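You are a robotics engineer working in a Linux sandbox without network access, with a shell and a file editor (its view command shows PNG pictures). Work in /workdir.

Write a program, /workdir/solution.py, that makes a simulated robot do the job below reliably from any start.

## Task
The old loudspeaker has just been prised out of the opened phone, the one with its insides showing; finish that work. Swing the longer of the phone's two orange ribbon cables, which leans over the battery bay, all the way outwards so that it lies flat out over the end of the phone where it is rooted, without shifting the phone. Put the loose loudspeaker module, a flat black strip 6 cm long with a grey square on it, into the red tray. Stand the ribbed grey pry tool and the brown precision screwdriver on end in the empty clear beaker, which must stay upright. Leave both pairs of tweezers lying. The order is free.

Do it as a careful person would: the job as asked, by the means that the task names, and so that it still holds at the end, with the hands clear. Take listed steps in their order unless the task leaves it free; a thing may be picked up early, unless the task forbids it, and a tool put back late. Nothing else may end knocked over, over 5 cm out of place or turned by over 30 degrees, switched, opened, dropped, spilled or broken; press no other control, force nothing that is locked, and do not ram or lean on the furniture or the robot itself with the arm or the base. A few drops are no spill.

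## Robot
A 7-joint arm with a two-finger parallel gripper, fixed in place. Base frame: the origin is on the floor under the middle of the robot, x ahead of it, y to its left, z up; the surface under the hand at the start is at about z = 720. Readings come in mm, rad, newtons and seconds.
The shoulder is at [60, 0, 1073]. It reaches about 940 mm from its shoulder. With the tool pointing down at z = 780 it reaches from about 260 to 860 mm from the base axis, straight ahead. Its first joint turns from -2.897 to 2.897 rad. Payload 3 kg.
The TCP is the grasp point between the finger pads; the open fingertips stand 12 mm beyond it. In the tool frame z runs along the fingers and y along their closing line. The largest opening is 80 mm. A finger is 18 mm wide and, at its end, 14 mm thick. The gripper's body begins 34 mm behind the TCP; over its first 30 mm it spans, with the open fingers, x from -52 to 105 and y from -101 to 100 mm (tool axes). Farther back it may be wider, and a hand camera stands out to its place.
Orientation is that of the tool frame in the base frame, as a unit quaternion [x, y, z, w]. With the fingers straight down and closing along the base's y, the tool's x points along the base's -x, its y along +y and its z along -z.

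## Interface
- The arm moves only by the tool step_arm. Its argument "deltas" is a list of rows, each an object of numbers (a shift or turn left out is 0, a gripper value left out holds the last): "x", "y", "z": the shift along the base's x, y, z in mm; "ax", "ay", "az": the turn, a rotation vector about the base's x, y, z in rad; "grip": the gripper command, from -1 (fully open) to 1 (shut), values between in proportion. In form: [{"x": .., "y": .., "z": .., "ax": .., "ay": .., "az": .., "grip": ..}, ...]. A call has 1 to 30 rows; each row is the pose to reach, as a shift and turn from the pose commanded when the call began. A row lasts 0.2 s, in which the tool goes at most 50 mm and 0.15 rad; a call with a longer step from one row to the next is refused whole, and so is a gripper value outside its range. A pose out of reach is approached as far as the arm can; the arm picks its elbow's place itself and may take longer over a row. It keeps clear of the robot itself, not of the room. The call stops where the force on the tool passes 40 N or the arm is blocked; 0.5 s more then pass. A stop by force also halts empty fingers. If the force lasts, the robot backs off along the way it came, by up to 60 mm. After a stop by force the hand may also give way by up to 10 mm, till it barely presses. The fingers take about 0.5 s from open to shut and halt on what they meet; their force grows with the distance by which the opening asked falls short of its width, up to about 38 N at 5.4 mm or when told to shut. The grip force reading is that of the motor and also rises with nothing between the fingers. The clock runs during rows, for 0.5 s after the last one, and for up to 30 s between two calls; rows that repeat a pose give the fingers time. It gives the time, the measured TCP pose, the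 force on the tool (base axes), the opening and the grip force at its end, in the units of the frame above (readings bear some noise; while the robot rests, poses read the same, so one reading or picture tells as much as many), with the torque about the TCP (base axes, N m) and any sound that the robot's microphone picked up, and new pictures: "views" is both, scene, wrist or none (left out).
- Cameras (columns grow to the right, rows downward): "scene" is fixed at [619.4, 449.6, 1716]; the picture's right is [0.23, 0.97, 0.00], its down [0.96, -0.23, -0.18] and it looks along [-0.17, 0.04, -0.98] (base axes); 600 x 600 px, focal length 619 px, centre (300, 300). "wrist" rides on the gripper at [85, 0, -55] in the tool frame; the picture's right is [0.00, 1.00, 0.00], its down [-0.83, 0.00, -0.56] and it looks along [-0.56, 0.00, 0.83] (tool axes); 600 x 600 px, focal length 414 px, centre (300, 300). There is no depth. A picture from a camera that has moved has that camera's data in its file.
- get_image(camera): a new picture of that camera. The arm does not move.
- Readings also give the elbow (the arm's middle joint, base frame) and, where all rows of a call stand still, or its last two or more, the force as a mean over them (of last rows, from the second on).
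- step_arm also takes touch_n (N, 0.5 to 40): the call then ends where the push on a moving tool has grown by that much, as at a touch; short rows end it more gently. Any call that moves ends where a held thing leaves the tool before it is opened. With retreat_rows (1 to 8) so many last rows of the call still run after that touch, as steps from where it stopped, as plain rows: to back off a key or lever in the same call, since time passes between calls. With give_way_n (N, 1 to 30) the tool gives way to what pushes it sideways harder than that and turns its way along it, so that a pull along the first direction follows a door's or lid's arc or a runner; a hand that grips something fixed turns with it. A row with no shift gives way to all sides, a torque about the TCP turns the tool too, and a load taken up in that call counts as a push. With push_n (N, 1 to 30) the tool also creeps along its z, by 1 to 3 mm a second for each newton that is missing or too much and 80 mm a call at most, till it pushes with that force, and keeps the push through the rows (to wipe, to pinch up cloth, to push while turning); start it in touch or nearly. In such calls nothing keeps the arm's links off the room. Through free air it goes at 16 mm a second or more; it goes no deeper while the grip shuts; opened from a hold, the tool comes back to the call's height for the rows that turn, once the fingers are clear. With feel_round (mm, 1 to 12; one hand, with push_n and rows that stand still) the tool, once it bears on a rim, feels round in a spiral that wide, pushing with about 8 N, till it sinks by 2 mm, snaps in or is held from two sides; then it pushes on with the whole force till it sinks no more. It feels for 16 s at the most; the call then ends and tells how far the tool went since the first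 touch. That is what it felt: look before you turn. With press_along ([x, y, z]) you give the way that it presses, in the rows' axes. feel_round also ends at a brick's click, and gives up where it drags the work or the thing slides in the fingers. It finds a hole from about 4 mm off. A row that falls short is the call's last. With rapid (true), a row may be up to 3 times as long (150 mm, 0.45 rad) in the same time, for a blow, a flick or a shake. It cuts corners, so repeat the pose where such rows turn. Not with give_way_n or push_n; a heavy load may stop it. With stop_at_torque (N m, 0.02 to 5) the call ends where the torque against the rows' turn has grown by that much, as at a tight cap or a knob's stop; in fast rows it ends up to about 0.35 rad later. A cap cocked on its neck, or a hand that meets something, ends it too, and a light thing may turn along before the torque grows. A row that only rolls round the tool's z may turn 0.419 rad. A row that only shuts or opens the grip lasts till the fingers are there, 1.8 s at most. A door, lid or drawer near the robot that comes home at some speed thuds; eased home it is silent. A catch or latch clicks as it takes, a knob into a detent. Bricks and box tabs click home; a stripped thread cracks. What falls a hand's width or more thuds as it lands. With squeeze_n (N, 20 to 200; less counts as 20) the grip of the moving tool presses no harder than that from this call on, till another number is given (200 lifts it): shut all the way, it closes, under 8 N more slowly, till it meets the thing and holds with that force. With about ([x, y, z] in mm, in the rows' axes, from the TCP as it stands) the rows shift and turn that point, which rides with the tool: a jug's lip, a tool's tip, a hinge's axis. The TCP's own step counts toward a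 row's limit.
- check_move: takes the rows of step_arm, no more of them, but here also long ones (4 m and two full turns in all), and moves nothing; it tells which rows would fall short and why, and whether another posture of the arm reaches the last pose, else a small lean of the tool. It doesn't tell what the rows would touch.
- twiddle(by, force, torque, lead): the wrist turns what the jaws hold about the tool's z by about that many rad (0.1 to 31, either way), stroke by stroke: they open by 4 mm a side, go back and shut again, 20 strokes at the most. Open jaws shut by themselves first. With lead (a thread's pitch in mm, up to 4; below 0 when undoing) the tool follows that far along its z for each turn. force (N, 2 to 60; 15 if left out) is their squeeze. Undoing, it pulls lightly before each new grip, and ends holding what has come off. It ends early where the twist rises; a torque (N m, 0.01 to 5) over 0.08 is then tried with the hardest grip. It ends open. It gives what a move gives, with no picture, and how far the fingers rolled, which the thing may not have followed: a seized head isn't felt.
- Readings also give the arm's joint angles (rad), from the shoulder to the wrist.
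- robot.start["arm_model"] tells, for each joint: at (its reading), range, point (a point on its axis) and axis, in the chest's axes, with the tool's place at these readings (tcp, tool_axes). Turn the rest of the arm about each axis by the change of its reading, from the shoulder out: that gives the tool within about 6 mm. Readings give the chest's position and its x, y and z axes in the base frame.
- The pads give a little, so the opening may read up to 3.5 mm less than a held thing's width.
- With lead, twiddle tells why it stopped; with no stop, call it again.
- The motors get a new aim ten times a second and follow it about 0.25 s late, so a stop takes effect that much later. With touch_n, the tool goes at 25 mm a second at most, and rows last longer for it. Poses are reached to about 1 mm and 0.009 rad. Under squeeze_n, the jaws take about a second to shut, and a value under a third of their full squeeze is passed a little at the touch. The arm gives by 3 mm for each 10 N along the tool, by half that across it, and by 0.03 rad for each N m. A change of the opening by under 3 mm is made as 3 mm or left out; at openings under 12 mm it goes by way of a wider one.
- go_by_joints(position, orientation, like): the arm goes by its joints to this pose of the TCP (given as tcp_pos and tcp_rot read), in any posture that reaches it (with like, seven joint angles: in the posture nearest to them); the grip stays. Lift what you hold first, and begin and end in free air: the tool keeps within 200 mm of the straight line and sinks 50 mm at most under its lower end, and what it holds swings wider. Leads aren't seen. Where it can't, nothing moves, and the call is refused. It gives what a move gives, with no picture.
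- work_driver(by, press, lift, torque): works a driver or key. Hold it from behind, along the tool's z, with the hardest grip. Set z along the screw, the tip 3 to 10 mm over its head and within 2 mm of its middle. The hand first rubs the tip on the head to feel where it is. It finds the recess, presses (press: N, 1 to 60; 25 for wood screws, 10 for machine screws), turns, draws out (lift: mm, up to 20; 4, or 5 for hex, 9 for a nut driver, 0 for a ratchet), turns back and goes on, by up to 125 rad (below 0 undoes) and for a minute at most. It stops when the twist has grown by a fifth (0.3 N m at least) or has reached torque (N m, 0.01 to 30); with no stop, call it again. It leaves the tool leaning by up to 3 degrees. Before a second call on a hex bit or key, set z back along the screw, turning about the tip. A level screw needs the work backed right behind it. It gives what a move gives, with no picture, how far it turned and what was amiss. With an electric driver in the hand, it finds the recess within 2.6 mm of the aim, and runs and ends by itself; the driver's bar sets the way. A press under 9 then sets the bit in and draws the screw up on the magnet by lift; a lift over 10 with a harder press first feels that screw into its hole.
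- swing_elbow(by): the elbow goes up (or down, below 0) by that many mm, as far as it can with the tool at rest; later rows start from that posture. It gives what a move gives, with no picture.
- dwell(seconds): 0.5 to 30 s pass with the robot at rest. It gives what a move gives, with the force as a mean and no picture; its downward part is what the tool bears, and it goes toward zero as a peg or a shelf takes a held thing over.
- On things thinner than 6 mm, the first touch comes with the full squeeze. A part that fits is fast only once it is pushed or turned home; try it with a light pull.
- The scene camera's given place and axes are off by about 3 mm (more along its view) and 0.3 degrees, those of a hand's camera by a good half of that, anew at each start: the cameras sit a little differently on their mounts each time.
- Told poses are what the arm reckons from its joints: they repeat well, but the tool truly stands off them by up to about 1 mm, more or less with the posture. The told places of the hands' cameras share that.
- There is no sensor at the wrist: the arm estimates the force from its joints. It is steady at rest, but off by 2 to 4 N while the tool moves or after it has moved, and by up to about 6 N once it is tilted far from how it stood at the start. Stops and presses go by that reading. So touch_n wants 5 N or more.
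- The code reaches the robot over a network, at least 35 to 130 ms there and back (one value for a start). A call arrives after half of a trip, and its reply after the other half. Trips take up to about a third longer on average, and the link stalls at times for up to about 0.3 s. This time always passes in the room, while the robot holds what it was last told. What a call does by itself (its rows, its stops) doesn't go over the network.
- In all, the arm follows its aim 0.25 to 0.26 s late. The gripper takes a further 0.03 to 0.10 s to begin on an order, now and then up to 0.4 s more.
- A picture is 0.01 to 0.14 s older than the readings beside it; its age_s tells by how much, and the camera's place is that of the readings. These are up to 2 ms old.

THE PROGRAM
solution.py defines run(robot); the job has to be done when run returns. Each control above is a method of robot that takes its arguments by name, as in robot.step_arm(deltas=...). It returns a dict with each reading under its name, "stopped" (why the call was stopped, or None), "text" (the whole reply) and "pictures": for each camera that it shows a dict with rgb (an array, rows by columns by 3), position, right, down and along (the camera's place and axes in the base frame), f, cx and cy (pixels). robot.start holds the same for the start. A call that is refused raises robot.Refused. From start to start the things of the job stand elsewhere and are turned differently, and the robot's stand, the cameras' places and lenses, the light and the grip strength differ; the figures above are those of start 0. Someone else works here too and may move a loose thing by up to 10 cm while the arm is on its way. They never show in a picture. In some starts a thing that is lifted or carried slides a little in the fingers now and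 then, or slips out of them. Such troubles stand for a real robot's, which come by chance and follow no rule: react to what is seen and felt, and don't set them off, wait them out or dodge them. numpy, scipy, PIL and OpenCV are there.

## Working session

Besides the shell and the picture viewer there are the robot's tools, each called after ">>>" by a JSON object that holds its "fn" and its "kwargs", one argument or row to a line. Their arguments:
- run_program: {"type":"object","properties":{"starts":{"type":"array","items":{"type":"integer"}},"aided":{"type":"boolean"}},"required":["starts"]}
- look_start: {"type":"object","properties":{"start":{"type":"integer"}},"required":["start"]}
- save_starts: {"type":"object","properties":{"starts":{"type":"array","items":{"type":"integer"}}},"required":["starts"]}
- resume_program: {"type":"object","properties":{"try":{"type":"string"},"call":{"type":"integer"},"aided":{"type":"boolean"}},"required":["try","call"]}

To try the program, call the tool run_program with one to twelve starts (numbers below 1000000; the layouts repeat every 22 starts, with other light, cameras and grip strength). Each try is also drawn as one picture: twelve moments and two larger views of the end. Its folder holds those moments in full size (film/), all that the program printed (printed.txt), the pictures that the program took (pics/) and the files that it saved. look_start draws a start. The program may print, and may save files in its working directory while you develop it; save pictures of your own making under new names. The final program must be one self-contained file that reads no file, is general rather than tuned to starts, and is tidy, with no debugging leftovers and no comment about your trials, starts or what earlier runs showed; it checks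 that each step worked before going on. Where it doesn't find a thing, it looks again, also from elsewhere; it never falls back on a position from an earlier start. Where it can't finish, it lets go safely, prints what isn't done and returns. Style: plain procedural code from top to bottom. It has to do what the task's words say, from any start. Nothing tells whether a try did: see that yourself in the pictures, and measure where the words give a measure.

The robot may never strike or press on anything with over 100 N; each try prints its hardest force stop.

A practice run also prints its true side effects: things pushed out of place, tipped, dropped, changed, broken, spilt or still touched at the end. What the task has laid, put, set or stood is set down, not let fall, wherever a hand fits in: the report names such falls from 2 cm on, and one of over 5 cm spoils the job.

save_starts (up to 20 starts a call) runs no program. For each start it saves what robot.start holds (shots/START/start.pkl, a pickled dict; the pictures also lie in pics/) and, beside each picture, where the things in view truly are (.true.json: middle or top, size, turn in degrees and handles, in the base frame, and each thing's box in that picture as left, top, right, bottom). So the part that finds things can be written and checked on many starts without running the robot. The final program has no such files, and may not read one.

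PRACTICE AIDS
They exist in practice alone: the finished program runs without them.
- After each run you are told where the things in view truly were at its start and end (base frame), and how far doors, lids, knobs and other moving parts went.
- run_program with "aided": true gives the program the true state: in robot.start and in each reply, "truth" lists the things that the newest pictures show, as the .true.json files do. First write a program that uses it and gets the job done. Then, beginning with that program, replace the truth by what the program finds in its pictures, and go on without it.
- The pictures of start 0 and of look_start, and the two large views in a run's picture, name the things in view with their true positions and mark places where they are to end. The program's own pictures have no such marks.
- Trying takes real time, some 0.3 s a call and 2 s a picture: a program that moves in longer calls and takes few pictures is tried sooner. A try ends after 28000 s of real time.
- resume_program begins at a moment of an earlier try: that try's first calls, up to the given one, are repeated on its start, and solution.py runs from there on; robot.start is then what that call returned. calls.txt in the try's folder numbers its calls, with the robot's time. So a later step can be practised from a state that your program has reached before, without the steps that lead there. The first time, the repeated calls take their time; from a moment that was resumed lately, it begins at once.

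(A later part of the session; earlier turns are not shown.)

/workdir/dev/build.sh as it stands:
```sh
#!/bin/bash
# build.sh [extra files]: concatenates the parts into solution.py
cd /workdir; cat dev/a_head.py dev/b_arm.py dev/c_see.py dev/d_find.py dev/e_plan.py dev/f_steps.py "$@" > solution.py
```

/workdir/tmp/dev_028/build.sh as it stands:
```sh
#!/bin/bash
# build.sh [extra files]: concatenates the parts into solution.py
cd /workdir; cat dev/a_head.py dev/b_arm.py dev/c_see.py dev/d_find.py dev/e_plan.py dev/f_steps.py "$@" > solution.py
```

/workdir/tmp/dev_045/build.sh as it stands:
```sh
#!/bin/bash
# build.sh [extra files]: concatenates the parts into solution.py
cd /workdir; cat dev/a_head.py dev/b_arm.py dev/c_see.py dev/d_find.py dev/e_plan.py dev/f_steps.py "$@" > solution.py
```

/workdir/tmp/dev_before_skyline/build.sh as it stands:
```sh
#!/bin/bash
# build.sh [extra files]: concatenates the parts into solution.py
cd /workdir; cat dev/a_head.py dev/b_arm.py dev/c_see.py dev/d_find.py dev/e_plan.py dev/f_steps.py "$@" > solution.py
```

View /workdir/tmp/a.png

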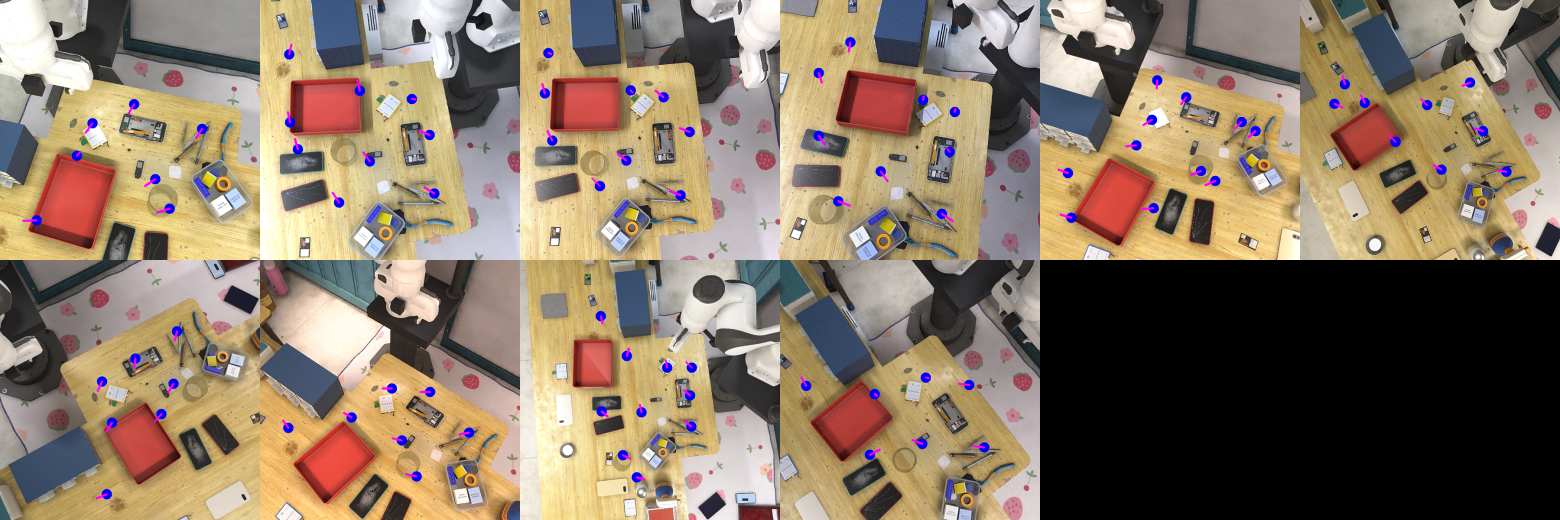

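```bash
cd /workdir && dev/build.sh && cmp solution.py tmp/solution_050.py && wc -l solution.py && python -c "import ast;ast.parse(open('solution.py').read())" && sed -n 1,420p solution.py
```

```text
1329 solution.py
"""Finishes the phone job: ribbon cable out flat, loudspeaker into the tray, two tools into the beaker.

Lengths are in mm and angles in rad, in the robot's base frame unless a comment says otherwise.
"""
from itertools import product
from types import SimpleNamespace

import cv2
import numpy as np
from scipy import fft, ndimage, optimize
from scipy.spatial.transform import Rotation

UP = np.array([0.0, 0.0, 1.0])
ALL_ROUND = np.arange(24) * np.pi / 12
TABLE = 720.0
CEILING = TABLE + 175.0                           # the things around the work stay under this
CAMERA_AT = np.array([85.0, 0.0, -55.0])          # hand camera, tool frame
CAMERA_ALONG = np.array([-0.563, 0.0, 0.826])
PAD_FACE = (9.0, 9.2, -5.9)                       # the side of a pad that this camera sees: its back, tip and root

BEAKER_RADIUS, BEAKER_FOOT, BEAKER_HEIGHT, BEAKER_FLOOR = 39.5, 36.0, 115.0, 4.0
TRAY_HEIGHT, TRAY_FLOOR = 50.0, 3.0
BULKY_HEIGHT = 60.0

# Colours are log brightness, redness and blueness, each relative to the table's wood.
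BLACK, GREY, STEEL = (-0.95, -0.11, 0.39), (-0.15, -0.1, 0.35), (-0.12, -0.16, 0.42)
GREEN, COPPER, RED = (-1.0, -0.3, 0.33), (-0.65, 0.23, 0.1), (-0.95, 0.75, 0.33)
BRONZE, BRASS, DULL_BROWN = (-0.42, 0.01, 0.11), (-0.75, 0.04, -0.03), (-0.62, -0.03, 0.22)
EMPHASIS = np.array([1.0, 2.0, 2.0])
TINT = np.array([0.0, 0.03, -0.09])               # of what is seen through the beaker's wall

# Each thing as seen from above: the height of its outline over the table, the map scale for a search,
# the least match that counts, and its patches (from and to along it, from and to across it, colour).
PHONE = SimpleNamespace(name="opened phone", height=5.0, scale=3.0, least=0.45, patches=[
    (-75, 75, -36.5, 36.5, BLACK), (-37, 48, -33, 35, GREY), (-21, 36, 9, 14, BLACK), (10, 47, -28, -20, COPPER),
    (-61, -42, -6, 22, GREY), (-61, -54, -31, -9, GREY), (53, 68, -25, -7, GREY), (50, 72, 0, 22, GREEN)])
TRAY = SimpleNamespace(name="red tray", height=TRAY_HEIGHT, scale=4.0, least=0.75, patches=[
    (-120, 120, -95, 95, RED)])
SPEAKER = SimpleNamespace(name="loudspeaker", height=3.0, scale=2.0, least=0.6, patches=[
    (-29.5, 0, -10.5, 10.5, BLACK), (0, 21, -10.5, 10.5, BLACK), (21, 29.5, -8, 6, BLACK), (-24, -6, -8.5, 6.5, GREY)])
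DRIVER = SimpleNamespace(name="screwdriver", height=6.5, scale=2.0, least=0.3, patches=[
    (-54, -13, -5, 5, BRONZE), (-13, 10, -6.2, 6.2, BRONZE), (10, 30, -6.2, 6.2, BRONZE), (30, 38, -4, 4, BRONZE),
    (38, 58.5, -0.9, 0.9, BRONZE), (-58.5, -52, -7.5, 7.5, BRASS), (-50, -43, -5, 5, (-1.1, -0.09, 0.33))])
PRY = SimpleNamespace(name="pry tool", height=4.5, scale=2.0, least=0.35, patches=[
    (-80, -63, -4.5, 4.5, DULL_BROWN), (-63, -28, -4.5, 4.5, STEEL), (-28, 6, -4.5, 4.5, STEEL),
    (6, 40, -4.5, 4.5, STEEL), (40, 58, -3.8, 3.8, DULL_BROWN), (58, 78, -2, 2, (-0.25, -0.05, 0.27))])
BEAKER = SimpleNamespace(name="beaker", least=0.5)
TOOLS = (DRIVER, PRY)

# How each loose thing is held: the height of its middle, and the places along it with the width there.
# The tools can be stood up only from a place behind the last figure.
SPEAKER.middle, SPEAKER.width, SPEAKER.holds = 1.5, 21.0, (0, -7, 7, -14, 14, -20, -24)
DRIVER.middle, DRIVER.width, DRIVER.holds, DRIVER.top = 7.0, 10.0, (-39, -35, -30, -24, -10, 5, 18), -34
PRY.middle, PRY.width, PRY.holds, PRY.top = 4.5, 9.0, (-54, -46, -34, -24, -14, -5, 3, 10, 20), -45

HINGE = np.array([49.1, 26.7, 7.0])               # root of the long cable: along and across the phone, and up
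BENCH = 480.0                                     # half the side of the square that the scene camera is searched in
NOTHING = SimpleNamespace(corner=np.zeros(2), scale=1.0, field=np.full((1, 1), 999.0))      # an empty chart


# ---------------------------------------------------------------- geometry and the arm

def check(condition, trouble):
    if not condition:
        raise RuntimeError(trouble)


def doubt(job, condition, place, trouble):
    """A check by a sign that may be faint or hidden; it yields once the thing has been found there again."""
    earlier = job.doubted.setdefault(trouble, [])
    if not condition and all(np.linalg.norm(place - other) > 6 for other in earlier):
        earlier.append(place)
        raise RuntimeError(trouble)


def turn(vector):
    return Rotation.from_rotvec(vector).as_matrix()


def turn_between(start, end):
    return Rotation.from_matrix(end @ np.swapaxes(start, -1, -2)).as_rotvec()


def level(angle):
    return np.array([np.cos(angle), np.sin(angle), 0.0])


def bearing(vector):
    return np.arctan2(vector[1], vector[0])


def hand_axes(heading, lean=0.0, roll=0.0):
    """Tool axes with the camera looking towards heading; lean swings the fingers that way, roll to the left."""
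    ahead = level(heading)
    left = np.cross(UP, ahead)
    return turn(ahead * roll) @ turn(-left * lean) @ np.column_stack([-ahead, left, -UP])


def forward(job, joints):
    """For rows of joint angles: the TCP, the tool axes, and each joint's point and axis."""
    model = job.model
    rotation = np.tile(np.eye(3), (len(joints), 1, 1))
    shift = np.tile(job.chest, (len(joints), 1))
    points, axes = [], []
    for j in range(7):
        points.append(rotation @ model["point"][j] + shift)
        axes.append(rotation @ model["axis"][j])
        step = turn(axes[j] * (joints[:, j:j + 1] - model["at"][j]))
        rotation = step @ rotation
        shift = np.einsum("nij,nj->ni", step, shift - points[j]) + points[j]
    return (rotation @ model["tcp"] + shift, rotation @ model["tool_axes"].T,
            np.stack(points, 1), np.stack(axes, 1))


def postures(job, places, frames):
    """Elbow-up joint angles for rows of poses, and which poses they reach with room to spare."""
    low, high = job.model["range"][:, 0] + 0.12, job.model["range"][:, 1] - 0.12
    low[3] = 0.56
    wrists = places - 207 * frames[:, :, 2] - job.shoulder
    swing = np.arctan2(wrists[:, 1], wrists[:, 0])
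    roll = swing - np.arctan2(-frames[:, 0, 1], frames[:, 1, 1])
    middle = (low[6] + high[6]) / 2
    joints = np.tile([0.0, 0.7, 0.0, 1.5, 0.0, 1.0, 0.0], (len(places), 1))
    joints[:, 0], joints[:, 6] = swing, (roll - middle + np.pi) % (2 * np.pi) - np.pi + middle
    freedom = np.tile([1.0, 1.0, 0.2, 1.0, 1.0, 1.0, 1.0], (len(places), 1))
    weight = freedom
    for _ in range(40):
        tcp, tool, points, axes = forward(job, joints)
        error = np.hstack([(places - tcp) / 300, turn_between(tool, frames)])
        jacobian = np.concatenate([np.cross(axes, tcp[:, None] - points) / 300, axes], 2) * weight[:, :, None]
        normal = np.swapaxes(jacobian, 1, 2) @ jacobian + 0.002 * np.eye(6)
        step = weight * (jacobian @ np.linalg.solve(normal, error[:, :, None]))[:, :, 0]
        wanted = joints + step / np.maximum(1, np.abs(step).max(1, keepdims=True) / 0.3)
        joints = np.clip(wanted, low, high)
        weight = np.where(joints == wanted, freedom, 0.05)
    return joints, np.abs(error).max(1) < 0.003


def note(job, reply):
    job.reply = reply
    job.place = np.array(reply["tcp_pos"], float)
    job.frame = Rotation.from_quat(reply["tcp_rot"]).as_matrix()
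    job.joints = np.array(reply["joint angles"], float)
    job.opening = reply["opening"]


def rows_for(job, poses, opening=None):
    rows = []
    for place, frame in poses:
        values = [*(place - job.place), *turn_between(job.frame, frame)]
        rows.append(dict(zip(("x", "y", "z", "ax", "ay", "az"), map(float, values))))
        if opening is not None:
            rows[-1]["grip"] = float(1 - opening / 40)
    return rows


def follow(job, poses, opening=None, **options):
    """Runs the tool through closely spaced poses; False if it was stopped on the way."""
    for first in range(0, len(poses), 30):
        note(job, job.robot.step_arm(deltas=rows_for(job, poses[first:first + 30], opening), **options))
        check(job.opening > job.width - 4, "it slipped out of the fingers")
        if job.reply["stopped"]:
            return False
    return True


def grip(job, opening):
    note(job, job.robot.step_arm(deltas=[{"grip": float(1 - opening / 40)}] * 2))


def path(stations, pace):
    """Poses along straight lines through the stations, the first left out, at most pace apart."""
    poses = []
    for start, end in zip(stations, stations[1:]):
        shift, twist = end[0] - start[0], turn_between(start[1], end[1])
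        count = int(max(1, np.ceil(np.linalg.norm(shift) / pace), np.ceil(np.linalg.norm(twist) / 0.11)))
        poses += [(start[0] + shift * k / count, turn(twist * k / count) @ start[1]) for k in range(1, count + 1)]
    return poses


def is_at(job, place, frame):
    return np.linalg.norm(job.place - place) < 3 and np.linalg.norm(turn_between(job.frame, frame)) < 0.04


def move(job, place, frame=None, pace=30.0, **options):
    """Goes straight to a pose; True if it got there."""
    frame = job.frame if frame is None else frame
    return follow(job, path([(job.place, job.frame), (place, frame)], pace), **options) and is_at(job, place, frame)


def raised(job, place, frame):
    """The place, lifted till the hand and what it holds are over the ceiling."""
    points = place + np.vstack([hand_shape(job.opening), WRIST, job.load]) @ frame.T
    return place + UP * max(0.0, CEILING - points[:, 2].min())


def skimming(job, places, frames, thinning=1):
    """The places, each at the least height at which the hand and its load clear what stands on the table.

    Someone may have moved the beaker, so it gets a wide berth, except by parts that are drawing away from it.
    """
    own = np.vstack([hand_shape(job.opening), WRIST, job.load])[::thinning]
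    now = job.place + own @ job.frame.T - job.beaker.place
    berth = np.where(now[:, 2] < BEAKER_HEIGHT, np.linalg.norm(now[:, :2], axis=1) - BEAKER_RADIUS - 2, 99).clip(1, 70)
    points = places[..., None, :] + own @ np.swapaxes(frames, -1, -2)
    beaker = np.linalg.norm((points - job.beaker.place)[..., :2], axis=-1) < BEAKER_RADIUS + berth
    bulky = distance_on(job.bulky, points) < 20
    unproven = np.linalg.norm((points - job.origin[0])[..., :2], axis=-1) > 170
    rim = np.abs(outside(TRAY, job.tray, points) - 8) < 24
    skyline = np.select([beaker & bool(job.stood) | bulky & unproven, beaker, bulky, rim & (own[:, 2] < -33), rim],
                        [CEILING - TABLE, BEAKER_HEIGHT + 20, 88, TRAY_HEIGHT + 12, TRAY_HEIGHT + 5], 30)
    return places + UP * (TABLE + skyline - points[..., 2]).max(-1)[..., None]


def dogleg(job, place, goal, corner, early, shares):
    """Places and frames on a way with its corner at share one half, by when a part of the hand's turn is done."""
    frames = forward(job, job.joints + np.outer(np.interp(shares, (0, 0.5, 1), (0, early, 1)), goal - job.joints))[1]
    first, second = np.minimum(2 * shares, 1)[:, None], np.maximum(2 * shares - 1, 0)[:, None]
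    return job.place + first * (corner - job.place) + second * (place - corner), frames


def risk(job, places, frames):
    """The harm that a fall of the held thing would do, summed over a way: least if short, low and over bare wood."""
    middles = places + frames @ job.load.mean(0)
    heights = middles[..., 2] - TABLE
    below = sample(job.scene, middles - heights[..., None] * UP, blur(is_clutter(job.scene.layers), 12))
    brink = np.clip(1 - distance_on(job.brink, middles) / (50 + 0.4 * heights), 0, 2)
    harm = 1 + (heights / 40) ** 2 + below * (12 + 0.2 * heights) + 30 * brink
    turns = np.linalg.norm(turn_between(frames[:-1], frames[1:]), axis=1) / 0.11
    rows = np.maximum(np.linalg.norm(np.diff(places, axis=1), axis=2) / 24, turns)
    return (rows * np.maximum(harm[:, 1:], harm[:, :-1])).sum(1)


def carrying_route(job, place, frame, goal):
    """Poses of the least risky way to carry the held thing to above a pose."""
    corners = grid((job.place + place) / 2, 250, 50.0).reshape(-1, 1, 3)
    options = []
    for early in (0, 0.5, 1):
        places, frames = dogleg(job, place, goal, corners, early, np.linspace(0, 1, 25))
        turns = np.linalg.norm(turn_between(frames[:-1], frames[1:]), axis=1).reshape(2, -1).sum(1) / 0.11
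        for k in risk(job, skimming(job, places, frames, thinning=11), frames).argsort()[:10]:
            way = skimming(job, places[k], frames)
            joints, reached = postures(job, way, frames)
            leaps = np.abs(np.diff(joints, axis=0)).max() > 2
            cost = risk(job, way[None], frames)[0] + 80 * (~reached).sum() + 4 * strain(job, joints).sum() + 200 * leaps
            lengths = np.linalg.norm(np.diff(way[::12, :2], axis=0), axis=1) / 24
            counts = np.ceil(np.maximum(lengths, turns) + 0.01).cumsum()
            options.append((cost, corners[k], early, np.interp(np.arange(counts[1] + 1), (0, *counts), (0, 0.5, 1))))
    places, frames = dogleg(job, place, goal, *min(options, key=lambda option: option[0])[1:])
    frames[0], frames[-1] = job.frame, frame
    places[:, 2] = ndimage.maximum_filter1d(skimming(job, places, frames)[:, 2], 3)
    places[-1, 2] = max(places[-1, 2], place[2])
    return list(zip(places, frames))


def route(job, place, frame):
    """Poses from above the hand to above a pose, and the joint angles at the end."""
    goal = postures(job, (place if job.width else raised(job, place, frame))[None], frame[None])[0][0]
    if job.width:
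        return carrying_route(job, place, frame, goal), goal
    count = int(np.abs(goal - job.joints).max() / 0.2) + 2
    between = list(zip(*forward(job, np.linspace(job.joints, goal, count))[:2]))[1:-1]
    return [(raised(job, *pose), pose[1]) for pose in [(job.place, job.frame), *between, (place, frame)]], goal


def sidestep(job, place):
    """Where joints at their ends keep the hand from rising to a place, it rises further out or in, and turned."""
    check(not job.reply["stopped"], "the hand is caught")
    outward = level(bearing(place - job.shoulder))
    for shift, spin in product((60, -60, 120, 180), (0, 0.7, -0.7)):
        way = path([(job.place, job.frame), (place + shift * outward, turn(UP * spin) @ job.frame)], 30.0)
        if "every row is in reach" in job.robot.check_move(deltas=rows_for(job, way))["text"]:
            follow(job, way)
            if job.place[2] > place[2] - 20:
                return
    raise RuntimeError("the hand could not rise")


def travel(job, place, frame, opening=None):
    """Goes up, over the bench and gently down to a pose."""
    way, goal = route(job, place, frame)
    if way[0][0][2] > job.place[2] + 2:
        move(job, *way[0])
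        if job.place[2] < way[0][0][2] - 20:
            sidestep(job, way[0][0])
            way, goal = route(job, place, frame)
    follow(job, path([(job.place, job.frame), *way[1:]], 38.0), opening)
    if not is_at(job, *way[-1]) or (not job.width and np.abs(job.joints - goal).max() > 0.7):
        move(job, raised(job, job.place, job.frame) + 35 * UP)
        note(job, job.robot.go_by_joints(position=(raised(job, place, frame) + 35 * UP).tolist(), like=goal.tolist(),
                                         orientation=Rotation.from_matrix(frame).as_quat().tolist()))
        move(job, *way[-1])
    if not is_at(job, place, frame):
        check(move(job, place, frame, pace=5.0, touch_n=12), "the hand did not get to its place")


def lower(job, place, beyond):
    """Lowers the hand gently to a place and a little beyond; how far over the place it came to rest."""
    if move(job, place + 7 * UP, pace=5.0, touch_n=9):
        move(job, place - beyond * UP, pace=1.0, touch_n=5)
    return job.place[2] - place[2]


def block(x, y, z, spacing):
    """Points on the faces of a box."""
    ticks = [np.linspace(a, b, int(np.ceil(abs(b - a) / spacing)) + 1) for a, b in (x, y, z)]
    grid = np.stack(np.meshgrid(*ticks, indexing="ij"), -1)
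    inside = np.zeros(grid.shape[:3], bool)
    inside[1:-1, 1:-1, 1:-1] = True
    return grid[~inside]


HAND_BODY = np.vstack([
    block((-23, 23), (-103, 103), (-52, -34), 6), block((-31, 31), (-103, 103), (-110, -66), 15),
    block((-53, -32), (-17, 17), (-84, -47), 7), block((74, 104), (-14, 14), (-84, -55), 8),
    block((30, 74), (-6, 6), (-98, -76), 12), block((-70, 45), (-85, 50), (-160, -114), 25)])
WRIST = block((-105, 105), (-105, 105), (-207, -207), 53)
PAD = block((-9, 9), (0, 0), (-8, 12), 1.0)
FINGER = np.vstack([block((-9, 9), (0, 14), (-8, 12), 4.7), block((-10, 10), (8, 20), (-17, -12), 5),
                    block((-10.5, 10.5), (12, 26), (-33, -22), 5.5)])


def hand_shape(opening):
    finger = FINGER + [0, opening / 2, 0]
    return np.vstack([finger, finger * [1, -1, 1], HAND_BODY])


def look_from(job, target, height, facing):
    """A hand pose from which the camera sees the target from above, or slantwise if it is to face a given way."""
    outward = bearing(target - job.shoulder)
    places, frames, costs = [], [], []
    for heading, lean, slant, spread in product(outward + np.arange(-1.8, 3.3, 0.3), (-0.3, 0, 0.3),
                                                (0.1, 0.3, 0.5, 0.7), (0, 0.3)):
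        frame = turn(np.cross(level(outward), UP) * spread) @ hand_axes(heading, lean)
        sight = (level(heading) * np.sin(slant) - UP * np.cos(slant)) @ frame
        aside = np.linalg.norm(sight - CAMERA_ALONG)
        if aside < 0.36 and sight @ np.cross(CAMERA_ALONG, [0, 1, 0]) < 0.05:
            places.append(raised(job, target - frame @ (sight * height / np.cos(slant) + CAMERA_AT), frame))
            frames.append(frame)
            fault = slant if facing is None else 3 * (0.7 - slant + np.linalg.norm(level(heading) - level(facing)))
            costs.append(fault + aside + 0.3 * spread)
    joints, reached = postures(job, np.array(places), np.array(frames))
    costs = np.array(costs) + 0.12 * np.abs(joints - job.joints).max(1) + 9 * ~reached
    return (places[costs.argmin()], frames[costs.argmin()]) if reached.any() else None


# ---------------------------------------------------------------- pictures

def project(view, points):
    """Columns and rows at which the view shows points."""
    offset = points - view.position
    depth = np.maximum(offset @ view.along, 1e-3)
    return (view.cx - 0.5 + view.f * (offset @ view.right) / depth,
            view.cy - 0.5 + view.f * (offset @ view.down) / depth)


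def blur(image, sigma):
    return cv2.GaussianBlur(image.astype(np.float32), (0, 0), sigma)


def read_picture(job, picture, camera):
    """A picture as colours relative to the wood, with a fourth layer that is 0 where the hand is in the way."""
    view = SimpleNamespace(camera=camera, **{key: np.asarray(picture[key], float)
                                             for key in ("position", "right", "down", "along", "f", "cx", "cy")})
    logs = np.log(picture["rgb"].astype(np.float32) + 12)
    colours = np.dstack([logs[..., 1], logs[..., 0] - logs[..., 1], logs[..., 2] - logs[..., 1]])
    light, red, blue = np.moveaxis(blur(colours, 1.2), 2, 0)
    wood = (light > 4.2) & (red > -0.08) & (red < 0.33) & (blue > -0.75) & (blue < -0.17)
    colours -= np.median(colours[wood], 0) if wood.sum() > 2000 else np.float32([5.2, 0.12, -0.38])
    small = cv2.resize(np.dstack([colours[..., 0] * wood, wood]).astype(np.float32), None, fx=0.2, fy=0.2,
                       interpolation=cv2.INTER_AREA)
    small = blur(small, 7)
    colours[..., 0] -= cv2.resize(small[..., 0] / (small[..., 1] + 0.01), wood.shape[::-1])
    free = np.ones(wood.shape, np.uint8)
    if camera == "wrist":
        view.position = job.place + job.frame @ job.camera_at
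        finger = FINGER + [0, job.opening / 2, 0]
        for part in (finger, finger * [1, -1, 1], job.load):
            if len(part):
                outline = np.clip(np.column_stack(project(view, job.place + part @ job.frame.T)), -3000, 3000)
                cv2.fillConvexPoly(free, cv2.convexHull(outline.astype(np.int32)), 0)
        free = cv2.erode(free, np.ones((25, 25), np.uint8))
    view.layers = np.dstack([colours * free[..., None], free]).astype(np.float32)
    return view


def take(job, camera):
    return read_picture(job, job.robot.get_image(camera=camera)["pictures"][camera], camera)


def sample(view, points, layers=None):
    """The view's layers at a table of points."""
    columns, rows = (np.clip(values, -9, 9999).astype(np.float32) for values in project(view, points))
    return cv2.remap(view.layers if layers is None else layers, columns, rows, cv2.INTER_LINEAR)


def camera_place(job, picture):
    """Where exactly the hand camera sits in the tool frame, judged by the edges of the black pads."""
    view = read_picture(job, picture, "wrist")
    light = blur(np.log(picture["rgb"].mean(2) + 12), 1.0)
    errors = np.array(list(product(np.arange(-7, 7.1, 0.5), repeat=3)))
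    shades = []
    for margin in (0.6, -0.6):
        back, tip, root = PAD_FACE[0] + margin, PAD_FACE[1] + margin, PAD_FACE[2] - margin
        rim = np.vstack([np.linspace((9, back, -3), (9, back, 9), 12), np.linspace((9, 1, tip), (9, 8, tip), 6),
                         np.linspace((9, 4, root), (9, 8, root), 4)]) + [0, job.opening / 2, 0]
        rim = np.vstack([rim, rim * [1, -1, 1]])
        shades.append(sample(view, job.place + (rim - errors[:, None]) @ job.frame.T, light))
    scores = np.minimum(shades[0] - shades[1], 0.8).mean(1)
    return job.camera_at + errors[scores > 0.96 * scores.max()].mean(0)


def grid(centre, half, scale):
    """A square table of points on the table, its rows along y and its columns along x."""
    ticks = np.arange(-round(half / scale), round(half / scale) + 1) * scale
    x, y = np.meshgrid(centre[0] + ticks, centre[1] + ticks)
    return np.dstack([x, y, np.full(x.shape, TABLE)])


def is_red(layers):
```

```bash
cd /workdir && sed -n 420,860p solution.py
```

```text
def is_red(layers):
    return (layers[..., 1] > 0.3) & (layers[..., 2] > 0.1)


def is_clutter(layers):
    """Where something other than wood shows; glare and light shadows count as wood."""
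    light, red, blue = layers[..., 0], layers[..., 1], layers[..., 2]
    return (light < -0.55) | (np.abs(red) > 0.2) | (blue < -0.35) | (blue > 0.22 + np.clip(light, 0, 0.12))


def outline(shape):
    """From and to along the shape, from and to across it."""
    bounds = np.array([patch[:4] for patch in shape.patches], float)
    return bounds[:, 0].min(), bounds[:, 1].max(), bounds[:, 2].min(), bounds[:, 3].max()


def stencil(view, shape, u, v, scale):
    """At a table of the shape's own coordinates: how it looks on wood, the weight and the number of the part."""
    margin = 1.5 * shape.scale + 2.5
    paint, weight = np.zeros(u.shape + (3,)), np.zeros(u.shape)
    start, end = outline(shape)[:2]
    parts = np.select([u < start, u > end], [0, 1], 2 + (u > 0) + 2 * (v > 0))
    for number, (u0, u1, v0, v1, colour) in enumerate(shape.patches):
        along, across = np.minimum(u - u0, u1 - u), np.minimum(v - v0, v1 - v)
        cover = np.clip(along / scale + 0.5, 0, 1) * np.clip(across / scale + 0.5, 0, 1)
        paint += cover[..., None] * (colour - paint)
        weight = np.maximum(weight, np.clip((np.minimum(along, across) + margin) / scale, 0, 1))
        parts[cover >= 0.5] = 6 + number
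    softness = 0.7 * (view.position[2] - TABLE) / view.f
    return blur(paint * EMPHASIS, max(0.3, softness / scale)), weight.astype(np.float32), parts


def colours_at(view, shape, points):
    """The colours that a shape is matched with at a table of points, and how well each is seen."""
    layers = sample(view, points + UP * shape.height)
    if shape is TRAY:
        foot = sample(view, points + UP * 0.4 * shape.height)
        colours = (is_red(layers) & (is_red(foot) | (foot[..., 3] < 0.5)))[..., None] * RED
    else:
        colours = np.clip(layers[..., :3], [-1.3, -0.35, -0.2], [0.15, 0.3, 0.5])
        if shape is not PHONE:                    # the tray's floor counts as wood
            colours *= ~is_red(layers)[..., None]
        if shape is DRIVER:                       # steel tools beside it must not count against it
            colours *= ~((layers[..., :1] > -0.5) & (layers[..., 2:3] > 0.27))
    return (colours * EMPHASIS).astype(np.float32), 0.3 + 0.7 * layers[..., 3]


def guesses(view, shape, centre, half, count):
    """The places and headings within a square of the table at which the shape's stencil matches best."""
    own = grid((0, 0), np.hypot(*outline(shape)[1::2]) + 12, shape.scale)
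    paint, weight, _ = stencil(view, shape, own[..., 0], own[..., 1], shape.scale)
    rim = len(weight) // 2
    points = grid(centre, half + rim * shape.scale, shape.scale)
    colours, seen = colours_at(view, shape, points)
    size = [fft.next_fast_len(len(points), True)] * 2
    spectra = fft.rfft2(np.stack([*np.moveaxis(colours, 2, 0), (colours ** 2).sum(2), seen]), size)
    points = points[rim:-rim, rim:-rim]
    best, best_heading = np.zeros(points.shape[:2]), np.zeros(points.shape[:2])
    for heading in np.arange(0, 2 * np.pi, np.pi / 32):
        spin = cv2.getRotationMatrix2D((rim, rim), -np.degrees(heading), 1)
        turned, mask = (cv2.warpAffine(image, spin, weight.shape) for image in (paint, weight))
        kernel = np.stack([*np.moveaxis(turned, 2, 0), np.ones_like(mask), (turned ** 2).sum(2)]) * mask
        terms = spectra * fft.rfft2(kernel, size).conj()
        shared, total = fft.irfft2([terms[:3].sum(0), terms[3:].sum(0)], size)[:, :len(best), :len(best)]
        best_heading[shared > best * total] = heading
        best = np.maximum(best, shared / total)
    best *= blur(~is_clutter(sample(view, points)) | is_red(sample(view, points)), 45 / shape.scale) > 0.3
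    found = []
    for _ in range(count):
        at = np.unravel_index(best.argmax(), best.shape)
        found.append(SimpleNamespace(place=points[at], heading=best_heading[at]))
        best[np.linalg.norm(points - points[at], axis=2) < 30] = 0
    return found


def refine(view, shape, guess):
    """The best match near a guess, with a score up to 1 that needs every part of the shape to look right."""
    scale, (u0, u1, v0, v1) = shape.scale / 2.5, outline(shape)
    u, v = np.meshgrid(np.arange(u0 - 10, u1 + 10, scale), np.arange(v0 - 10, v1 + 10, scale))
    paint, weight, parts = stencil(view, shape, u, v, scale)
    own = np.dstack([u, v, 0 * u])

    def placed(change):
        return guess.place + [change[0], change[1], 0], guess.heading + change[2] / u1

    def shown(change):
        place, heading = placed(change)
        colours, seen = colours_at(view, shape, place + own @ turn(UP * heading).T)
        if shape in TOOLS and view.camera == "wrist":         # it may lie partly on something dark
            colours[(parts < 6) & (colours[..., 0] < -0.6)] *= 0.3
        return colours, seen

    def likeness(change):
        colours, seen = shown(change)
        total = (weight * ((colours ** 2).sum(2) + seen * (paint ** 2).sum(2))).sum()
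        return 2 * (weight * (colours * paint).sum(2)).sum() / total

    simplex = np.vstack([np.zeros(3), shape.scale * np.eye(3)])
    change = optimize.minimize(lambda values: -likeness(values), simplex[0], method="Nelder-Mead",
                               options=dict(initial_simplex=simplex, xatol=0.15, maxfev=150)).x
    colours, seen = shown(change)
    clear = (weight > 0.5) & (seen > 0.9)
    masks = [clear & (parts == number) for number in np.unique(parts[clear])]
    pattern = 0.0
    if len(masks) > 0.6 * parts.max():
        got, wanted = (np.array([image[mask].mean(0) for mask in masks]) for image in (colours, paint))
        got, wanted = got - got.mean(0), wanted - wanted.mean(0)
        pattern = max(0.0, 2 * (got * wanted).sum() / (got ** 2 + wanted ** 2).sum())
    place, heading = placed(change)
    return SimpleNamespace(place=place, heading=heading, score=likeness(change) * pattern ** 2)


def profile(shape, spacing):
    """Places along a round tool, with its radius and colour there."""
    u = np.arange(*outline(shape)[:2], spacing)
    radius, paint = np.zeros(len(u)), np.zeros((len(u), 3))
    for u0, u1, _, v1, colour in shape.patches:
        radius[(u >= u0) & (u < u1)], paint[(u >= u0) & (u < u1)] = v1, colour
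    return u, radius, paint * EMPHASIS


def soundness(view, shape, thing):
    """From 0 to 1: whether each long part of a round tool shows, with its own colour and between two edges."""
    marks, hidden = [1.0], 0
    for u0, u1, _, radius, colour in shape.patches:
        if u1 - u0 < 10 or radius < 3:
            continue
        across = np.arange(-radius - 4, radius + 4.1, 0.25)
        own = np.stack(np.broadcast_arrays(np.linspace(u0 + 3, u1 - 3, 24)[:, None], across, shape.middle), -1)
        cuts = sample(view, thing.place + own @ turn(UP * thing.heading).T)
        cuts = cuts[(cuts[..., 3] > 0.99).all(1), :, :3]
        if len(cuts) < 8:
            hidden += 1
            continue
        cut = np.median(cuts, 0)
        miss = np.median(cut[np.abs(across) < radius / 2], 0) - colour
        steps = np.linalg.norm((cut[6:] - cut[:-6]) * EMPHASIS, axis=1)
        marks += [2 - np.linalg.norm((miss - (0.15, 0, 0)) / (0.6, 0.054, 0.096)),
                  10 * min(steps[:24].max(), steps[-24:].max()) - 0.5]
    return max(0.0, min(*marks, 0.75 ** hidden))


def trace(view, shape, thing):
    """A round tool's place and heading, made exact by its two long edges and by the bands around it.

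    Its colour and its rounded shading tell it from its shadow.
    """
    u, radius, paint = profile(shape, 0.5)
    lines = np.array(list(product(np.arange(-9, 9.1, 0.25), np.arange(-0.12, 0.121, 0.004))))
    axes = lines[:, :1] + lines[:, 1:] * u

    def filtered(place, heading, ticks, rise, sigma, order):
        own = np.stack(np.broadcast_arrays(*ticks, shape.middle + rise), -1)
        layers = sample(view, place + own @ turn(UP * heading).T)
        seen = ndimage.minimum_filter(layers[..., 3], 9)[..., None] > 0.99
        return ndimage.gaussian_filter(layers[..., :3] * EMPHASIS, sigma + (0,), order + (0,)) * seen

    def beside(image, share):
        return image[np.arange(len(u)), np.rint(100 + 4 * (axes + share * radius)).astype(int).clip(0, 200)]

    strip = u[:, None], np.arange(-100, 101) / 4
    colours, slopes = (filtered(thing.place, thing.heading, strip, 0.0, (4, 1.5), (0, order)) for order in (0, 1))
    edges = np.linalg.norm(slopes, axis=2) ** 0.25
    shading = np.sign(slopes[..., 0]) * np.sqrt(np.abs(slopes[..., 0]))
    misfit = np.linalg.norm((colours - paint[:, None])[..., 1:], axis=2)
    sharpness = (beside(edges, -1) * beside(edges, 1)).sum(1)
    looks = (3 * (beside(shading, -0.6) - beside(shading, 0.6)) - sum(beside(misfit, k) for k in (-0.7, 0, 0.7))).sum(1)
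    rough = axes[(sharpness + 0.08 * looks).argmax()]
    offset, slope = lines[(sharpness * (np.abs(axes - rough).max(1) < 3)).argmax()]
    place, heading = thing.place + offset * level(thing.heading + np.pi / 2), thing.heading + slope
    shifts = np.arange(-8, 8.1, 0.25)
    bands = filtered(place, heading, (u[:, None] + shifts, 0.0), 0.9 * radius[:, None], (2, 0), (1, 0))
    wanted = ndimage.gaussian_filter1d(paint, 2, axis=0, order=1)
    shift = shifts[(bands * wanted[:, None]).sum((0, 2)).argmax()]
    return SimpleNamespace(place=place + shift * level(heading), heading=heading, score=thing.score)


def search(view, shape, centre, half, count=1):
    """The likeliest places for a thing within a square of the table, best first."""
    if shape is BEAKER:
        return search_beaker(view, centre, half, count)
    found = []
    for guess in guesses(view, shape, centre, half, 1 if shape is TRAY else 4 + int(half / 60)):
        both_ways = [refine(view, shape, guess)]
        if shape is PRY:
            both_ways.append(refine(view, shape, SimpleNamespace(place=guess.place - 23 * level(guess.heading),
                                                                 heading=guess.heading + np.pi)))
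        thing = max(both_ways, key=lambda thing: thing.score)
        if shape in TOOLS and view.camera == "wrist":         # close by, the tweezers can be told from the tools
            thing = trace(view, shape, thing)
            thing.score *= max(soundness(view, shape, thing) ** 2, 0.2)
        found.append(thing)
    found.sort(key=lambda thing: -thing.score)
    return [thing for k, thing in enumerate(found)
            if all(np.linalg.norm(thing.place - better.place) > 30 for better in found[:k])][:count]


def beaker_scores(view, places, gap):
    """How well the faint edges of the beaker's foot and rim show, for each of the places."""
    ring = np.column_stack([np.cos(np.arange(48) * np.pi / 24), np.sin(np.arange(48) * np.pi / 24), np.zeros(48)])
    eye = view.position
    smooth = blur(view.layers, max(0.6, 0.4 * gap * view.f / (eye[2] - TABLE)))
    light = np.where(is_clutter(smooth) | (smooth[..., 3] < 0.99), np.nan, smooth[..., 0]).astype(np.float32)
    shades, tints = [], []
    for side in (-gap, gap):
        offsets = np.vstack([ring * (BEAKER_FOOT + side), ring * (BEAKER_RADIUS + 0.8 * side) + UP * BEAKER_HEIGHT])
        points = places[:, None] + offsets
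        rays = (points - eye)[..., :2] / (eye[2] - points[..., 2:])
        spans = [np.linalg.norm(eye[:2] + rays * (eye[2] - TABLE - share * BEAKER_HEIGHT) - places[:, None, :2], axis=2)
                 - BEAKER_FOOT - share * (BEAKER_RADIUS - BEAKER_FOOT) for share in (0, 0.25, 0.5, 0.75, 1)]
        tints.append((np.min(spans, 0) < 0) & (np.max(spans, 0) > 0))
        shades.append(np.where(sample(view, points)[..., 3] > 0.99, sample(view, points, light), np.nan))
    expected = tints[1].astype(float) - tints[0]
    step = np.nan_to_num(np.clip((shades[0] - shades[1]) / 0.08, -1, 1))
    return (expected * step).sum(1) / np.maximum(np.abs(expected).sum(1), 48)


def search_beaker(view, centre, half, count=1):
    """The likeliest places for the beaker, best first."""
    points = grid(centre, half, 3.5)
    layers = sample(view, points)
    places = points[blur(~is_clutter(layers) * layers[..., 3], 7) > 0.4]
    if not len(places):
        return [SimpleNamespace(place=np.array(centre), heading=0.0, score=0.0)]
    scores = np.hstack([beaker_scores(view, places[k:k + 5000], 3.0) for k in range(0, len(places), 5000)])
    nudges = np.array([(a, b, 0) for a, b in product(np.arange(-3, 3.1, 0.5), repeat=2)])
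    found = []
    for _ in range(count):
        guess = places[scores.argmax()]
        fine = beaker_scores(view, guess + nudges, 2.5)
        close = fine >= fine.max() - 0.03
        found.append(SimpleNamespace(place=guess + nudges[close].mean(0), heading=0.0, score=fine.max()))
        scores[np.linalg.norm(places - guess, axis=1) < 50] = -1
    return sorted(found, key=lambda beaker: -beaker.score)


def walls_show(view, beaker):
    """Up to 1: how clearly the beaker's two walls, or from above the halves of its rim, show where they should be."""
    places = grid(beaker.place, 8, 0.5).reshape(-1, 1, 3)
    x, y, _ = np.moveaxis(view.position - places, 2, 0)
    if np.hypot(x, y).min() > BEAKER_RADIUS:
        heights, around = np.arange(12, BEAKER_HEIGHT - 2, 2.0)[:, None], np.arccos(BEAKER_RADIUS / np.hypot(x, y))
    else:
        heights, around = BEAKER_HEIGHT, np.linspace(0, np.pi, 90)
    radii = np.interp(heights, (0, BEAKER_HEIGHT), (BEAKER_FOOT, BEAKER_RADIUS))
    smooth = blur(view.layers, 1.5)
    scores = []
    for side in (-1, 1):
        angle = np.arctan2(y, x) + side * around
        outward = np.dstack([np.cos(angle), np.sin(angle), 0 * angle])
        inner, outer = (sample(view, places + outward * (radii + gap) + UP * heights, smooth) for gap in (-1.2, 1.2))
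        seen = (inner[..., 3] > 0.99) & (outer[..., 3] > 0.99) & (outer[..., 0] > -0.7)
        step = np.clip((outer[..., 0] - inner[..., 0]) / 0.06, -1, 1)
        scores.append((step * seen).sum(1) / np.maximum(seen.sum(1), 15))
    return np.minimum(*scores).max()


def standing(view, shape, beaker):
    """The best match for a tool on end in the beaker: points along its axis, and how clearly it shows."""
    u, radius, paint = profile(shape, 4.0)
    feet = grid(beaker.place, 35, 5.0).reshape(-1, 3)
    feet = feet[np.linalg.norm(feet - beaker.place, axis=1) < 34] + BEAKER_FLOOR * UP
    rests = np.array([beaker.place + reach * level(angle) + 108 * UP
                      for reach, angle in product((26, 33), np.arange(0, 2 * np.pi, 0.07))])
    ways = (rests[:, None] - feet).reshape(-1, 1, 3)
    ways /= np.linalg.norm(ways, axis=2, keepdims=True)
    axes = np.tile(feet, (len(rests), 1))[:, None] + ways * (outline(shape)[1] - u[:, None])
    sights = (axes - view.position) / np.linalg.norm(axes - view.position, axis=2, keepdims=True)
    sides = np.cross(ways, sights)
    sideways = np.linalg.norm(sides, axis=2, keepdims=True) + 1e-6
    smooth = blur(view.layers[..., :3] * EMPHASIS, 1.5)
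    middle = sample(view, axes, smooth)
    fitting = np.exp(-((middle - paint - TINT * EMPHASIS) ** 2 * [0.7, 3, 5]).sum(2))
    left, right = (np.linalg.norm(sample(view, axes + sides / sideways * way * 0.6 * radius[:, None], smooth)
                                  - sample(view, axes + sides / sideways * way * (radius[:, None] + 2), smooth), axis=2)
                   for way in (1, -1))
    evidence = fitting * np.minimum(np.minimum(left, right) / 0.4, 1) * np.minimum(sideways[..., 0] / 0.3, 1)
    scores = evidence[:, radius > 3].mean(1)
    return SimpleNamespace(axis=axes[scores.argmax()], score=scores.max())


# ---------------------------------------------------------------- finding things

def look(job, target, height, facing=None):
    """Takes a picture of the target with the hand camera; False if the arm can't get there."""
    pose = look_from(job, target, height, facing)
    if pose:
        travel(job, *pose)
        job.view = take(job, "wrist")
    return bool(pose)


def inspect(job, shape, target):
    """Looks down on the target with the hand camera; the thing, if it shows near there."""
    target = np.array([target[0], target[1], TABLE])
    for _ in range(2):
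        if not look(job, target, 360 if shape is TRAY else 250):
            return None
        thing = search(job.view, shape, target, 130)[0]
        miss = np.linalg.norm(thing.place - target)
        if thing.score < 0.6 * shape.least or miss < 45:
            break
        target = thing.place
    return thing if thing.score >= shape.least * (0.8 if miss < 6 else 1) else None


def places_to_look(job, shape, hint):
    """Where the thing should be, then where the scene camera suggests, then all over the bench."""
    if hint is not None:
        yield hint
    for guess in search(job.scene, shape, job.middle, BENCH, 5):
        if guess.score > 0.15:
            yield guess.place
    spots = grid(job.middle, BENCH, 20.0)
    layers = sample(job.scene, spots)
    pieces = ndimage.label(blur(~is_clutter(layers) * layers[..., 3], 2) > 0.45)[0]
    spots = spots[pieces == 1 + np.bincount(pieces.ravel())[1:].argmax()]
    reach = np.linalg.norm((spots - job.shoulder)[:, :2], axis=1)
    targets = spots[(reach > 330) & (reach < 880) & (distance_on(job.bulky, spots) > 80)]
    unseen = np.linalg.norm(targets[:, None] - spots[reach < 920], axis=2) < 140
    while unseen.sum(1).max(initial=0) > 20:
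        best = unseen.sum(1).argmax()
        yield targets[best]
        unseen = unseen[:, ~unseen[best]]


def locate(job, shape, hint=None):
    for target in places_to_look(job, shape, hint):
        thing = inspect(job, shape, target)
        if thing:
            if shape is not TRAY and outside(TRAY, job.tray, thing.place) < 0:
                thing.place = thing.place + TRAY_FLOOR * UP
            return thing
    raise RuntimeError(f"the {shape.name} is nowhere to be seen")


def own_coordinates(thing, points):
    return (points - thing.place) @ turn(UP * thing.heading)


def outside(shape, thing, points):
    """How far points lie outside the thing's outline, seen from above."""
    u0, u1, v0, v1 = outline(shape)
    own = own_coordinates(thing, points)
    return np.maximum(np.maximum(u0 - own[..., 0], own[..., 0] - u1), np.maximum(v0 - own[..., 1], own[..., 1] - v1))


def chart(mask, points):
    """A map of the distance from the marked ones among a grid's points."""
    scale = points[0, 1, 0] - points[0, 0, 0]
    field = ndimage.distance_transform_edt(~mask) - ndimage.distance_transform_edt(mask)
    return SimpleNamespace(corner=points[0, 0, :2], scale=scale, field=scale * field if mask.any() else field + 999)


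def distance_on(plan, points):
    cells = np.rint((points[..., :2] - plan.corner) / plan.scale).astype(int).clip(0, len(plan.field) - 1)
    return plan.field[cells[..., 1], cells[..., 0]]


def chart_bench(job, shape, thing):
    """Charts all that is broader than a phone or out of sight, leaving out a thing known to be flat.

    That is where nothing should fall. It is also taken to stand high, except past a bare edge of the bench.
    """
    points = grid(job.middle, BENCH + 100, 2.5)

    def grown(mask, by):
        return chart(mask, points).field < by

    levels = []
    unknown = (outside(TRAY, job.tray, points) > 15) & (outside(PHONE, job.phone, points) > 15)
    for height in (BULKY_HEIGHT / 2, BULKY_HEIGHT):
        layers = sample(job.scene, points + height * UP)
        behind = points + height * UP + (points + height * UP - job.eye) * height / (job.eye[2] - TABLE - height)
        mask = (is_clutter(layers) | (layers[..., 3] < 0.9)) & unknown & (outside(shape, thing, behind) > 7)
        mask = grown(grown(blur(mask, 0.8) > 0.45, 15), -15)
        holes = ndimage.label(~mask)[0]
        levels.append(mask | (np.bincount(holes.ravel())[holes] < 800))
    mask = levels[0] & levels[1]
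    pieces = ndimage.label(~mask)[0]
    bench = pieces == 1 + np.bincount(pieces.ravel())[1:].argmax()
    corners = cv2.convexHull(np.argwhere(bench)[:, ::-1].astype(np.int32))
    hull = cv2.fillConvexPoly(np.zeros(mask.shape, np.uint8), corners, 1) > 0
    past_edge = chart(bench, points).field < np.clip(chart(hull, points).field, 0, 200) + 15
    high = mask & ~(past_edge & (layers[..., 3] > 0.9) & ~grown(hull, -15))
    job.brink, job.bulky = (chart(grown(grown(area, -25), 27) & grown(grown(area, -44), 75), points)
                            for area in (mask, high))


def chart_flat(job, shape, thing):
    """Everything that lies about the thing, from the hand camera where it has a good view."""
    points = grid(thing.place, 390, 1.5)
    near, far = sample(job.view, points + 3 * UP), sample(job.scene, points + 3 * UP)
    close = (near[..., 3] > 0.99) & (np.linalg.norm((points - job.view.position)[..., :2], axis=2) < 240)
    layers = np.where(close[..., None], near, far)
    mask = blur(is_clutter(layers) | (layers[..., 3] < 0.99), 0.8) > 0.45
    light = blur(job.view.layers[..., 0], 0.7)
    specks = cv2.morphologyEx(light, cv2.MORPH_BLACKHAT, np.ones((27, 27), np.uint8)) > 0.56
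    specks = sample(job.view, points + UP, cv2.dilate(specks.astype(np.float32), np.ones((5, 5), np.uint8))) > 0.5
    away = (outside(shape, thing, points) > 4) & (outside(TRAY, job.tray, points) > 0)
    return chart((mask | ndimage.binary_dilation(specks & close & ~mask & away)) & away, points)


def draw_back(job):
    """Folds the arm, and swings it as far aside as it takes to give the scene camera a free view."""
    options = []
    for swing in (0, -0.3, 0.3, -0.6, 0.6, -0.9, -1.2):
        heading = bearing(job.middle - job.shoulder) + swing
        place = job.shoulder + 330 * level(heading) - 60 * UP
        rays = place + np.outer((0, 300), UP) - job.eye
        hidden = job.eye + rays * (TABLE - job.eye[2]) / rays[:, 2:]
        room = np.linalg.norm(hidden - job.middle, axis=1).min()
        options.append((max(0, 370 - room) + 150 * abs(swing), place, hand_axes(heading)))
    travel(job, *min(options, key=lambda option: option[0])[1:])


def survey(job):
    """Charts the beaker, the tray and whatever else stands high."""
    draw_back(job)
    job.scene = take(job, "scene")
    job.scene.position = job.scene.position + job.scene_shift
    job.tray = search(job.scene, TRAY, job.middle, BENCH)[0]
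    seen = search(job.scene, BEAKER, job.middle, BENCH)[0]
    if job.beaker is None or np.linalg.norm(seen.place - job.beaker.place) > 6:
        job.beaker = locate(job, BEAKER, seen.place)
        shift = job.beaker.place - seen.place
        if np.linalg.norm(shift) < 16:            # the scene camera sits a little off its told place
            job.scene_shift = job.scene_shift + shift
            job.scene.position = job.scene.position + shift
            job.tray.place = job.tray.place + shift
    if job.tray.score < TRAY.least:
        job.tray = locate(job, TRAY)
    job.phone = search(job.scene, PHONE, job.middle, BENCH)[0]
    chart_bench(job, PHONE, job.phone)


# ---------------------------------------------------------------- choosing poses

def gaps(job, points):
    """How far points are from the beaker, the tray, bulky things, those if very tall, and flat things."""
    height = points[..., 2] - TABLE
```

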